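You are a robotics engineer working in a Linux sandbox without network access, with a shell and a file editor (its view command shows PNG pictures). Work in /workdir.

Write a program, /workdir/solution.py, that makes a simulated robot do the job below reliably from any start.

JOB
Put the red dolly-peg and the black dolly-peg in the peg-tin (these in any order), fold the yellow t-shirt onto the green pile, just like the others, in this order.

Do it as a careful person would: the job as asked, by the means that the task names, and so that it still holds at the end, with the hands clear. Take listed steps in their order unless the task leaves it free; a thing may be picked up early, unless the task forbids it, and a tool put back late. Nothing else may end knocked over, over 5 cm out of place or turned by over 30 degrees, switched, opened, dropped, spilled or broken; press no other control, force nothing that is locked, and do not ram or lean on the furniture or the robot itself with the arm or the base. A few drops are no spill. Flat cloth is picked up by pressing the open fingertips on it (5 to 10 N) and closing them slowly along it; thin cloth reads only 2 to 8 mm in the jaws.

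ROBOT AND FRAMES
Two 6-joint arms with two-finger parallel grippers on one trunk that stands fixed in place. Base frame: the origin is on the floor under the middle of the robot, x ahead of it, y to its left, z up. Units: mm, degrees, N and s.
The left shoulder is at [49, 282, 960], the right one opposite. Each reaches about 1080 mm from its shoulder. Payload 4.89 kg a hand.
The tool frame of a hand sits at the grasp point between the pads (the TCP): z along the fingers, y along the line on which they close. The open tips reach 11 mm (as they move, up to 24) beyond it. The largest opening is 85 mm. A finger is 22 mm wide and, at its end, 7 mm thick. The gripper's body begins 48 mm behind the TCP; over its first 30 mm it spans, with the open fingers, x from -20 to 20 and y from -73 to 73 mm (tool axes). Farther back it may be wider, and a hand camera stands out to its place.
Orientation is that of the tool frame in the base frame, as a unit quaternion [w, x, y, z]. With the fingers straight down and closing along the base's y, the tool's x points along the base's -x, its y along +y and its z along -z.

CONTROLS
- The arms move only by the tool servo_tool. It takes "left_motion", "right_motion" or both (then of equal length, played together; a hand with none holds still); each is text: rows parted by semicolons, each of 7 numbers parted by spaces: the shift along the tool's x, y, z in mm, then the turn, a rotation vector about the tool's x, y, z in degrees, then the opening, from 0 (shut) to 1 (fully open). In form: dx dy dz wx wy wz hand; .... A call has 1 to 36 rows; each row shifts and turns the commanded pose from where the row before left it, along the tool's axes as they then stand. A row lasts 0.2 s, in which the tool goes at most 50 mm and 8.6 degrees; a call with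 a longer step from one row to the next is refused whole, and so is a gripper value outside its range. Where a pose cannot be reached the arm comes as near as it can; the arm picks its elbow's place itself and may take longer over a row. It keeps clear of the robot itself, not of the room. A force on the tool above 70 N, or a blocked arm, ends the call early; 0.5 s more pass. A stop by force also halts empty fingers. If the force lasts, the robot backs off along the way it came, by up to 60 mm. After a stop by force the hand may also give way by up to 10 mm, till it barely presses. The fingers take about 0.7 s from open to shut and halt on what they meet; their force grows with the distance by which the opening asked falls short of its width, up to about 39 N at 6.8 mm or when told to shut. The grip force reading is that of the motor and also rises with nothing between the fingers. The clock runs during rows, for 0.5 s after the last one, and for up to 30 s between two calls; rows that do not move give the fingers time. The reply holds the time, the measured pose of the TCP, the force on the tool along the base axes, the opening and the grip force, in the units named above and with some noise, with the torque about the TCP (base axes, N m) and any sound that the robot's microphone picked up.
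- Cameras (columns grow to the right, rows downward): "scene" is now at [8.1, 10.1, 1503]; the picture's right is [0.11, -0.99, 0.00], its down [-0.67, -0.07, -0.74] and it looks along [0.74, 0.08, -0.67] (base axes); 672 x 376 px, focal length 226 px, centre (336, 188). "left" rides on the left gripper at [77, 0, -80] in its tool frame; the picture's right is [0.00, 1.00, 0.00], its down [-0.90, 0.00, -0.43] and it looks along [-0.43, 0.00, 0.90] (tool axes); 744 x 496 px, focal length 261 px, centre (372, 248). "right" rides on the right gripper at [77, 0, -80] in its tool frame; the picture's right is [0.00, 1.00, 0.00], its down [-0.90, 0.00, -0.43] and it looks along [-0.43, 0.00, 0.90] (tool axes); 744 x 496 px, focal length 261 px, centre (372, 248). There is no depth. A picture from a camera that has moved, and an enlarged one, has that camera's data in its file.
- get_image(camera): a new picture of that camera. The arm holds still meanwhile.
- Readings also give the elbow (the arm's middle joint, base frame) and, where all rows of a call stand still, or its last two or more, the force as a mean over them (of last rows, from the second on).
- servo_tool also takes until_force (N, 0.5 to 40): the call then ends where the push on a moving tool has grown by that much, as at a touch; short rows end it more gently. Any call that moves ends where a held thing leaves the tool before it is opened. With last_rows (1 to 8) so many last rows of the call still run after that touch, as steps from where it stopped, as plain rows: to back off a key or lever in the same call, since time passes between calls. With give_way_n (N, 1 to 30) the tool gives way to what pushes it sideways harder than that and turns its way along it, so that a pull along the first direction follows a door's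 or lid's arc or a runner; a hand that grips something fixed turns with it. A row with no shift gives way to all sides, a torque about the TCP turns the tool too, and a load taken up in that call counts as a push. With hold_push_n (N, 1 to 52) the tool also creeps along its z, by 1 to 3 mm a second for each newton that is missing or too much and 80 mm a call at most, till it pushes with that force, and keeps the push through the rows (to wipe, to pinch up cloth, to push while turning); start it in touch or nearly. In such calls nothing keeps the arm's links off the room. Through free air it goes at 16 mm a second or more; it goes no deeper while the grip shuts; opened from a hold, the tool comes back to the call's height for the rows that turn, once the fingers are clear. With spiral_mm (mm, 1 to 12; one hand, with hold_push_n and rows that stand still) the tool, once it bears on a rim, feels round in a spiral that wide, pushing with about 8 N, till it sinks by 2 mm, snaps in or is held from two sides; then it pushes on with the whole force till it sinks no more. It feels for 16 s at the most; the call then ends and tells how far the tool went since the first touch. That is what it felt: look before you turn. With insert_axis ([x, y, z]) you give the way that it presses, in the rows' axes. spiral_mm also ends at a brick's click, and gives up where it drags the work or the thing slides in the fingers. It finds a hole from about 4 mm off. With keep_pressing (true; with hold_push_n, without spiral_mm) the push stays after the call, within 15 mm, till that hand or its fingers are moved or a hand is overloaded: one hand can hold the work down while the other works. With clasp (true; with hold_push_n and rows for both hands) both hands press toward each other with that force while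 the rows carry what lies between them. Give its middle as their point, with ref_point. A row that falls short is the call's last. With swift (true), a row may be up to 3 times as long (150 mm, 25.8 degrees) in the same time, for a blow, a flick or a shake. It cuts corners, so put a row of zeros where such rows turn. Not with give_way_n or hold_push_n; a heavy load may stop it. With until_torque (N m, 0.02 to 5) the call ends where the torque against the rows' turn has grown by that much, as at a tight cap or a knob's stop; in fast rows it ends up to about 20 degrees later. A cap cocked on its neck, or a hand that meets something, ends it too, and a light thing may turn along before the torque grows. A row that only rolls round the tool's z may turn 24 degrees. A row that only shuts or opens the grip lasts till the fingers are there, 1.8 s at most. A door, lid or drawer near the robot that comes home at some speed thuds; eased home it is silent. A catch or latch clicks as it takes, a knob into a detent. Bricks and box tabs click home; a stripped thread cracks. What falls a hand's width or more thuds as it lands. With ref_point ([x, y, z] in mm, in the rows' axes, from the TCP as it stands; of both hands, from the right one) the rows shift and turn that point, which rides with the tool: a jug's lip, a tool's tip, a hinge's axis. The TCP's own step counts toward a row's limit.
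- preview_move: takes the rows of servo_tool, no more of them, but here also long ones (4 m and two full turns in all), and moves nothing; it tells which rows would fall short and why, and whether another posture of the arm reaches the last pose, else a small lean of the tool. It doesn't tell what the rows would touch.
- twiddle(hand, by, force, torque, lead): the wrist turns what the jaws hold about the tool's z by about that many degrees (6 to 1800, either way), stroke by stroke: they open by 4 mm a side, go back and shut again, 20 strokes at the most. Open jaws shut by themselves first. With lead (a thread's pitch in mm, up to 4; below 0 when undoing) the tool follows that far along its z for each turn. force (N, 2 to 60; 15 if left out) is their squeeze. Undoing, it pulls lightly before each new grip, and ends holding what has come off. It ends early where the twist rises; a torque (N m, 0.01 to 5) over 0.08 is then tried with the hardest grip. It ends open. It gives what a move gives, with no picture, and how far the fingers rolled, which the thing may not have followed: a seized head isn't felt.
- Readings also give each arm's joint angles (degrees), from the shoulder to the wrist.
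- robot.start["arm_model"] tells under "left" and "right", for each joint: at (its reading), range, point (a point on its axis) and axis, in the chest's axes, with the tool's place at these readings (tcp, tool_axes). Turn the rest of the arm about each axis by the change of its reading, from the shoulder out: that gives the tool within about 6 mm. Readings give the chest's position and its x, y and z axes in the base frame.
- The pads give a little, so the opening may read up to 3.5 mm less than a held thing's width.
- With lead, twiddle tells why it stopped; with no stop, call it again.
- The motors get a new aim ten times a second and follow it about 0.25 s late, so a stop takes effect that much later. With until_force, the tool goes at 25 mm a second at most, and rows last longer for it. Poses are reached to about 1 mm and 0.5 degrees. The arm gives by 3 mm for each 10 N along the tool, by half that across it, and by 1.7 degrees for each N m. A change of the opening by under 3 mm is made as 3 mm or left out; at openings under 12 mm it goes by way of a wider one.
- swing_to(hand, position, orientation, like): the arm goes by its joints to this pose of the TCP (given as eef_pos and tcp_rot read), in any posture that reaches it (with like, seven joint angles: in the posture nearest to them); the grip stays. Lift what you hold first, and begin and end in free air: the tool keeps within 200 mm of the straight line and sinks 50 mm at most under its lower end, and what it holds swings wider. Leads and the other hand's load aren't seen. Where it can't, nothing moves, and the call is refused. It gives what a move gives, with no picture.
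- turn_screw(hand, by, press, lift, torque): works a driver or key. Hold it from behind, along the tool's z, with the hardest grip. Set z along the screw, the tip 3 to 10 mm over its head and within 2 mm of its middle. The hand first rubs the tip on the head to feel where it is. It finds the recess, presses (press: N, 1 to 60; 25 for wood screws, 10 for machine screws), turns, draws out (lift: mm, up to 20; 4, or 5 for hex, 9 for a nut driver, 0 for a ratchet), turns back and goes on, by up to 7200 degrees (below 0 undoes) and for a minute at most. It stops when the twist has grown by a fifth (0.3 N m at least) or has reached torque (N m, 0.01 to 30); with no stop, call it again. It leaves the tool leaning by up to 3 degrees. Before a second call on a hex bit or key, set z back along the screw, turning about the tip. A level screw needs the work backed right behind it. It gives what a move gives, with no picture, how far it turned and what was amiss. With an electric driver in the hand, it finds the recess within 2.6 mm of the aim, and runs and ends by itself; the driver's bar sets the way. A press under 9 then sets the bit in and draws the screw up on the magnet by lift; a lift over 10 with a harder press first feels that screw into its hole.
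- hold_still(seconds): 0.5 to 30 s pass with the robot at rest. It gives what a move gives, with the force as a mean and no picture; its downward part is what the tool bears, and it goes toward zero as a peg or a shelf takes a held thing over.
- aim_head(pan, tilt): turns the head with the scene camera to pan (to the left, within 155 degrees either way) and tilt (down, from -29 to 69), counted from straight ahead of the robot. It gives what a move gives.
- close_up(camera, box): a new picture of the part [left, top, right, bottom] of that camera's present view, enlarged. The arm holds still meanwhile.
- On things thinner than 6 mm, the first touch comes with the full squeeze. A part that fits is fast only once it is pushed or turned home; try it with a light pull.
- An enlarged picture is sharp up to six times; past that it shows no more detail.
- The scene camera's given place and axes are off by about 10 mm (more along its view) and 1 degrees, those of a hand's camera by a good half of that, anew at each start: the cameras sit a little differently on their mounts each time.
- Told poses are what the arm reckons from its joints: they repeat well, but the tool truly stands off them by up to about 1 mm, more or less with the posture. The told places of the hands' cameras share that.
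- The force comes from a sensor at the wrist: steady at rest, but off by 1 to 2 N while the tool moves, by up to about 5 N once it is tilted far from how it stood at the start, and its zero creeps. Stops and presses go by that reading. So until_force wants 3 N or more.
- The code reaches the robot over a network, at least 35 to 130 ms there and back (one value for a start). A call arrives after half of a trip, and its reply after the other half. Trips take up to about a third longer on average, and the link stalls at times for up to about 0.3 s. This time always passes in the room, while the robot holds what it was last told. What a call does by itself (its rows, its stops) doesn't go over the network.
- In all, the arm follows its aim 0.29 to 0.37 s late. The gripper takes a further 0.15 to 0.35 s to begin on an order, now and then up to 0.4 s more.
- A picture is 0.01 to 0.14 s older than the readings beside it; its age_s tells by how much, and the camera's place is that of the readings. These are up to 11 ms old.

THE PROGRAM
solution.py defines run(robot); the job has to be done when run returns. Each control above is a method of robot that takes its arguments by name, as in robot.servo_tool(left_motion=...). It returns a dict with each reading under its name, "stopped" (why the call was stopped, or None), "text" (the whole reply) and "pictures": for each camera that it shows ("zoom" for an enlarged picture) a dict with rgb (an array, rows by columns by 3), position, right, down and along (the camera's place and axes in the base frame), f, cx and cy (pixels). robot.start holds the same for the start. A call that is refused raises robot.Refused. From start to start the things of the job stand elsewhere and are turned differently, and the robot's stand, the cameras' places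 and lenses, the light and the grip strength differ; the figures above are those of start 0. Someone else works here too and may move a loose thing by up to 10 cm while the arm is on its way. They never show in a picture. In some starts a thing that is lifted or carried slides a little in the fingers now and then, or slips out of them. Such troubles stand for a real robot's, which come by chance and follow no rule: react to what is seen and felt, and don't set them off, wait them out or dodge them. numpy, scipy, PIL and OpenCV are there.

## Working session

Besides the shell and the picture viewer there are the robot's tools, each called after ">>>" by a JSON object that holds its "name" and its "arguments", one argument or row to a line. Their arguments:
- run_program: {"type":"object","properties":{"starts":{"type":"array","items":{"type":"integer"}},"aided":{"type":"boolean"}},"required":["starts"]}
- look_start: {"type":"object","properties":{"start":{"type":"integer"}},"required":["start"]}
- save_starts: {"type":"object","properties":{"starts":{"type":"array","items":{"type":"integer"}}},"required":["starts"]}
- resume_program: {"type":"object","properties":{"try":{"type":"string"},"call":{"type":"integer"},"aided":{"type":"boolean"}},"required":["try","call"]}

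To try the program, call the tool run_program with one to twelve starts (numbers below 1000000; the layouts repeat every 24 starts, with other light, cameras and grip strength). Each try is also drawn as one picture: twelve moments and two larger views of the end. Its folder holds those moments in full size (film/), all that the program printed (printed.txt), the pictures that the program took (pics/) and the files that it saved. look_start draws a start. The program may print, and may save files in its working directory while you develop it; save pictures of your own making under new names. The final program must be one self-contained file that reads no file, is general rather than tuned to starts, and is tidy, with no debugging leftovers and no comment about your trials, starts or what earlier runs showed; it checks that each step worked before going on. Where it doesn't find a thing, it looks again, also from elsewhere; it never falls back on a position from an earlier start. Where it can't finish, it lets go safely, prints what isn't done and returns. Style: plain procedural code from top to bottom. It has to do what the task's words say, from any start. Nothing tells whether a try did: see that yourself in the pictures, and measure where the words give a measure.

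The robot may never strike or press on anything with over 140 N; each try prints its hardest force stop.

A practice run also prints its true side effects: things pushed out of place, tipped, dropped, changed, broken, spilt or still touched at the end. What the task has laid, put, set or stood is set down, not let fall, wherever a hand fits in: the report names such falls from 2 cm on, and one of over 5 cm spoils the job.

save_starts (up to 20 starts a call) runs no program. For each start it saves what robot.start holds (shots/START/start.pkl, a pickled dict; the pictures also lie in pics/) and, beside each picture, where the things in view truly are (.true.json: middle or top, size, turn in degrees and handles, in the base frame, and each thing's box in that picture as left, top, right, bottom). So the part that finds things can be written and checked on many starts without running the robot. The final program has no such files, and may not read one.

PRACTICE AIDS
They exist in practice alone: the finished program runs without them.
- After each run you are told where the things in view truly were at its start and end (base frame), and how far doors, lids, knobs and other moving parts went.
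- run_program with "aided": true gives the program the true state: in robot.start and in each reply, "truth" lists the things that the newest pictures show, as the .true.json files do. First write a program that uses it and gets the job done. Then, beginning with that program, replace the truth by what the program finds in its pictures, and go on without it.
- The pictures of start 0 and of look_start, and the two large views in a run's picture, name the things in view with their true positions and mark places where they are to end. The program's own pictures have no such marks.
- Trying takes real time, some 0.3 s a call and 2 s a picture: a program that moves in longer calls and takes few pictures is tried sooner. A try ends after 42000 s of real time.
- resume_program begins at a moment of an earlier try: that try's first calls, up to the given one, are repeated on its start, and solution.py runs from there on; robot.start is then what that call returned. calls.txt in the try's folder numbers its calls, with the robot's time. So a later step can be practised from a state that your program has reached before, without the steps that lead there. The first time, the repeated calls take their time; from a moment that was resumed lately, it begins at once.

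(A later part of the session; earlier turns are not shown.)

```bash
cd /workdir && grep -h "^   edges" runs/013_*/log.txt runs/014_*/log.txt | cut -c1-150; cat dev/lay24.py; ls shots | head -40 | tr '\n' ' '; cat shots/0/pics/*scene.true.json | head -c 2500; grep -h "^   half\|^   packet\|^   fit" runs/014_start0/log.txt
```

```text
   edges [588.0, -705.0, 700.0] tin [1051.9, -341.3, 87.4, 163.5, 94.3, 36.3] pile [756.4, -357.4, -11.4, 198.3, 170.5, 39.7] left over [] {'opening':
   edges [590.0, -805.0, 605.0] tin [1107.7, -370.7, 85.3, 163.7, 95.0, 35.4] pile [777.2, -456.3, 13.5, 201.9, 167.8, 39.3] left over [] {'opening': 
   edges [590.0, -705.0, 700.0] tin [1080.2, -370.1, 58.9, 163.6, 92.0, 36.6] pile [778.1, -359.1, -32.6, 198.1, 169.9, 39.5] left over [] {'opening':
   edges [590.0, -950.0, 450.0] tin [1039.9, -514.9, 51.9, 163.9, 84.9, 38.9] pile [774.9, -524.4, 20.1, 201.7, 164.7, 39.5] left over [] {'opening': 
   edges [590.0, -500.0, 905.0] tin [1033.0, -148.1, -73.8, 162.2, 95.3, 37.4] pile [750.4, -193.6, 7.9, 200.8, 170.2, 39.7] left over [] {'opening': 
   edges [590.0, -605.0, 800.0] tin [1075.4, -257.9, 269.4, 163.2, 95.0, 35.5] pile [839.1, -179.5, -18.6, 199.0, 169.9, 39.6] left over [] {'opening'
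   edges [638.0, -660.0, 750.0] tin [1078.5, -194.1, 85.9, 163.8, 94.1, 36.5] pile [851.8, -239.0, -8.1, 197.3, 170.5, 39.6] left over [] {'opening': 
   edges [590.0, -605.0, 800.0] tin [1079.6, -290.3, 89.0, 163.7, 94.9, 37.0] pile [769.2, -292.3, -5.4, 199.5, 170.6, 39.8] left over [] {'opening': 
   edges [590.0, -805.0, 600.0] tin [1096.3, -483.0, 252.4, 163.2, 94.9, 33.6] pile [837.7, -488.9, 16.1, 201.4, 167.4, 38.8] left over [] {'opening':
   edges [590.0, -1005.0, 400.0] tin [1065.0, -564.2, -74.6, 162.0, 95.6, 36.8] pile [821.3, -710.5, -12.2, 201.4, 169.9, 37.4] left over [] {'opening
   edges [588.0, -705.0, 705.0] tin [1052.4, -341.5, 266.9, 162.8, 94.9, 35.9] pile [756.2, -357.3, -11.6, 199.4, 170.5, 39.8] left over [] {'opening'
   edges [590.0, -805.0, 605.0] tin [1108.6, -370.7, 265.2, 164.4, 95.1, 35.9] pile [777.9, -456.2, 13.8, 201.9, 168.9, 39.2] left over [] {'opening':
   edges [590.0, -950.0, 455.0] tin [1039.5, -514.2, 52.4, 163.6, 88.7, 38.2] pile [775.2, -525.1, 19.3, 201.9, 165.1, 39.6] left over [] {'opening': 
   edges [590.0, -700.0, 700.0] tin [1048.7, -224.0, -71.1, 163.6, 95.3, 35.6] pile [784.4, -290.2, 19.7, 201.6, 168.6, 39.4] left over [] {'opening':
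   edges [590.0, -500.0, 905.0] tin [1034.0, -147.9, -74.5, 163.3, 95.4, 36.5] pile [750.2, -193.3, 7.8, 200.7, 170.1, 39.7] left over [] {'opening': 
   edges [590.0, -700.0, 700.0] tin [1083.6, -333.2, 257.9, 161.9, 94.5, 34.5] pile [790.2, -300.4, 3.4, 198.3, 169.7, 39.5] left over [] {'opening': 
   edges [638.0, -660.0, 750.0] tin [1076.9, -194.8, 266.7, 164.0, 90.5, 38.4] pile [852.1, -239.3, -8.0, 199.3, 170.5, 39.7] left over [] {'opening':
   edges [590.0, -610.0, 805.0] tin [1072.9, -193.3, -56.3, 163.8, 95.4, 36.0] pile [771.2, -225.4, 24.9, 201.8, 169.3, 39.7] left over [] {'opening':
   edges [590.0, -800.0, 600.0] tin [1095.3, -482.8, 251.1, 163.0, 94.7, 33.9] pile [838.1, -488.7, 16.3, 201.5, 167.2, 39.1] left over [] {'opening':
   edges [588.0, -800.0, 605.0] tin [1087.2, -405.4, -57.5, 163.1, 95.2, 36.8] pile [792.0, -424.0, -25.8, 198.1, 170.8, 39.6] left over [] {'opening'
   edges [590.0, -700.0, 700.0] tin [1081.6, -348.5, -82.7, 163.3, 94.9, 35.1] pile [835.7, -324.0, -12.5, 195.4, 170.4, 39.7] left over [] {'opening'
   edges [590.0, -1005.0, 400.0] tin [1065.9, -564.9, -75.4, 163.6, 95.6, 35.5] pile [820.7, -710.1, -12.2, 201.1, 169.9, 37.0] left over [] {'opening
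import json,glob,pickle,numpy as np
L={}
for k in range(24):
    T={}
    for f in glob.glob(f'shots/{k}/**/*.true.json',recursive=True):
        j=json.load(open(f)); j=j if isinstance(j,list) else j.get('things',j)
        for t in j: T.setdefault(t['name'],t)
    g=lambda n:[(round(t.get('centre',t.get('top'))[0]),round(t.get('centre',t.get('top'))[1]),round(t['yaw'])) for m,t in T.items() if n in m]
    print(k,g('tin'),g('folded'),g('yellow') if 0 else '')
0 1 10 11 12 13 14 15 16 17 18 19 2 20 21 22 23 3 4 5 6 7 8 9 {"time_s": 0.0, "things": [{"name": "red dolly-peg", "centre": [729.0, 54.0, 748.0], "size": [100.0, 16.0, 16.0], "yaw": 180.0, "tilt": 0, "foot_top_z": [740.0, 756.0], "box": [338, 194, 343, 212]}, {"name": "peg tin", "top": [1048.0, -340.0, 744.0], "size": [164.0, 94.0], "yaw": -94.0}, {"name": "black dolly-peg", "centre": [738.0, -31.0, 748.0], "size": [100.0, 16.0, 16.0], "yaw": 94.0, "tilt": 0, "foot_top_z": [740.0, 756.0], "box": [348, 200, 369, 205]}, {"name": "yellow harvest t-shirt", "centre": [835.0, 323.0, 766.0], "corners": [[903.0, 207.0, 747.0], [900.0, 418.0, 748.0], [739.0, 390.0, 745.0], [747.0, 273.0, 763.0]], "top_z": 813.0, "own_corners": [[850.0, 312.0, 741.0], [835.0, 377.0, 741.0], [825.0, 418.0, 745.0], [876.0, 233.0, 741.0]], "lies_open": 0.24, "neck": [869.0, 433.0, 741.0], "box": [262, 171, 314, 198]}, {"name": "folded harvest t-shirt", "centre": [765.0, -362.0, 771.0], "size": [189.0, 229.0, 21.0], "yaw": -101.0, "tilt": 0, "foot_top_z": [761.0, 782.0], "box": [411, 183, 452, 222]}, {"name": "folded harvest t-shirt", "centre": [763.0, -362.0, 750.0], "size": [189.0, 229.0, 21.0], "yaw": -104.0, "tilt": 0, "foot_top_z": [738.0, 762.0], "box": [408, 195, 448, 226]}]}   fit [996.0, 68.3, 121.6, -0.3, 59.1, 233.2] 38.8 62.0 0
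   fit [930.6, -185.7, 123.5, -0.2, 53.4, 232.8] 35.9 52.0 0
   fit [635.5, -92.6, 23.0, 0.1, 275.6, 52.2] 9.0 26.0 0
   fit [778.1, 238.2, 271.8, -0.1, 306.0, 99.9] 7.2 16.0 0
   fit [570.8, 62.4, 362.8, 0.0, 313.8, 21.7] 2.5 12.0 0
   half 13.4 436.0 -0.6 -0.3 138.8 166.9 {'right': ([-65.0, 26.0], 93, 36), 'left': ([63.0, 22.0], -87, 24)}
   packet True [640.7, 66.1, 361.1, 0.0, 232.4, 187.2]
```

```bash
cd /workdir && sed -n '/== side1/,/== fetch/p' runs/014_start0/log.txt | cut -c1-330
```

```text
   == side1
   side 1 0.0 172.5 {'right': ([151.0, 37.0], 3, 0), 'left': ([139.0, 309.0], 3, 16)}
#104 t=192.0 real 9 rows 7 {'swift': True} l [875.7, 218.2, 833.9] F[0.1, -0.2, -0.2] w30.0 g0 r [602.6, 211.2, 834.0] F[0.5, -0.2, 1.1] w30.0 g0 
#105 t=197.1 real 151 rows 14  l [875.6, 217.4, 768.0] F[-1.5, -2.5, 6.9] w4.8 g8 r [602.6, 210.2, 766.5] F[0.0, -0.7, 4.8] w2.5 g39 
#106 t=199.4 real 91 rows 2  l [875.4, 217.2, 769.2] F[-1.5, -0.8, 1.9] w3.1 g38 
#107 t=203.8 real 101 rows 12  l [858.4, 83.8, 840.5] F[0.6, 2.2, 1.4] w28.0 g0 r [606.5, 46.6, 837.4] F[1.1, -0.3, 0.3] w28.3 g0 
#108 t=206.5 real 8 rows 6 {'swift': True} l [728.4, 212.7, 1130.3] F[-0.5, -0.2, 0.4] w85.1 g0 r [727.1, -88.0, 1130.7] F[0.0, -0.2, 0.8] w85.1 g0 
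#109 get_image left {'centre': [812, 56, 746], 'top_z': 773, 'own_corners': [[591, -61, 742], [600, 99, 751], [946, 162, 754], [930, -154, 750]], 'lies_open': 0.74, 'neck': [999, 86, 744]}
#110 get_image right {'centre': [812, 56, 746], 'top_z': 773, 'own_corners': [[591, -61, 742], [600, 99, 751], [946, 162, 754], [930, -154, 750]], 'lies_open': 0.74, 'neck': [999, 86, 744]}
   True [98.8, 100.1, 102.8, 102.8, 103.3, 99.7, 100.1, 100.6, 98.8]
   == side-1
   side -1 0.0 186.7 {'left': ([-130.0, 44.0], 3, 0), 'right': ([-208.0, 308.0], 3, 18)}
#111 t=210.1 real 10 rows 7 {'swift': True} l [617.3, -63.1, 834.0] F[0.3, -0.5, 0.2] w29.7 g0 r [882.7, -132.4, 833.9] F[-0.3, 0.2, 0.8] w30.0 g0 
#112 t=214.3 real 103 rows 14  l [617.7, -62.7, 766.4] F[-1.2, 0.1, 4.6] w3.9 g5 r [883.5, -132.4, 766.3] F[0.0, 1.7, 5.2] w2.8 g6 
#113 t=216.2 real 66 rows 2  l [617.7, -62.6, 766.7] F[0.1, -0.1, 2.3] w2.8 g39 r [883.3, -132.0, 766.2] F[0.4, 1.2, 4.9] w2.5 g39 
#114 t=221.1 real 141 rows 14  l [614.7, 59.9, 837.7] F[1.4, -2.0, 0.9] w28.0 g0 r [856.8, 87.2, 846.4] F[-0.5, -0.1, 0.8] w28.3 g0 
#115 t=223.0 real 6 rows 6 {'swift': True} l [728.5, 189.6, 1130.2] F[0.1, -0.4, 0.4] w85.1 g0 r [727.7, -112.2, 1131.1] F[0.4, 0.2, 0.8] w85.1 g0 
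#116 get_image left {'centre': [811, 76, 748], 'top_z': 775, 'own_corners': [[594, 12, 758], [600, 87, 750], [946, 155, 754], [890, 73, 775]], 'lies_open': 0.53, 'neck': [1001, 81, 744]}
#117 get_image right {'centre': [811, 76, 748], 'top_z': 775, 'own_corners': [[594, 12, 758], [600, 87, 750], [946, 155, 754], [890, 73, 775]], 'lies_open': 0.53, 'neck': [1001, 81, 744]}
   True [90.9, 93.4, 96.1, 95.3, 93.5, 91.5, 90.8, 91.8, 93.5]
   == half
   half 13.4 436.0 -0.6 -0.3 138.8 166.9 {'right': ([-65.0, 26.0], 93, 36), 'left': ([63.0, 22.0], -87, 24)}
#118 t=228.8 real 15 rows 7 {'swift': True} l [590.0, 132.3, 836.6] F[-0.7, -0.6, 0.3] w34.4 g0 r [596.5, -7.2, 837.1] F[-0.1, -0.3, 0.7] w34.4 g0 
#119 t=242.3 real 391 rows 14  l [591.0, 132.3, 768.6] F[-0.5, -0.8, 2.6] w3.1 g6 r [597.1, -8.2, 769.2] F[-0.2, 0.1, 3.8] w3.6 g8 
#120 t=243.9 real 48 rows 2  l [590.9, 132.4, 768.7] F[-0.3, -0.4, 2.2] w2.5 g39 r [597.4, -8.3, 769.4] F[0.4, -0.1, 3.6] w2.8 g38 
#121 t=249.8 real 212 rows 23  l [831.1, 168.9, 847.0] F[0.1, -0.7, 1.6] w28.3 g0 r [830.4, -25.1, 847.3] F[0.6, 0.2, 0.0] w27.7 g0 
#122 t=252.3 real 14 rows 9 {'swift': True} l [728.5, 224.0, 1130.5] F[0.2, 0.0, 0.9] w85.1 g0 r [727.7, -78.1, 1130.7] F[-0.4, 0.1, 0.3] w85.1 g0 
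#123 get_image left {'centre': [747, 70, 753], 'top_z': 789, 'own_corners': [[825, 23, 759], [815, 107, 766], [817, 144, 745], [765, 70, 772]], 'lies_open': 0.31, 'neck': [872, 68, 743]}
#124 get_image right {'centre': [747, 70, 753], 'top_z': 789, 'own_corners': [[825, 23, 759], [815, 107, 766], [817, 144, 745], [765, 70, 772]], 'lies_open': 0.31, 'neck': [872, 68, 743]}
   packet True [640.7, 66.1, 361.1, 0.0, 232.4, 187.2]
   == fetch
```

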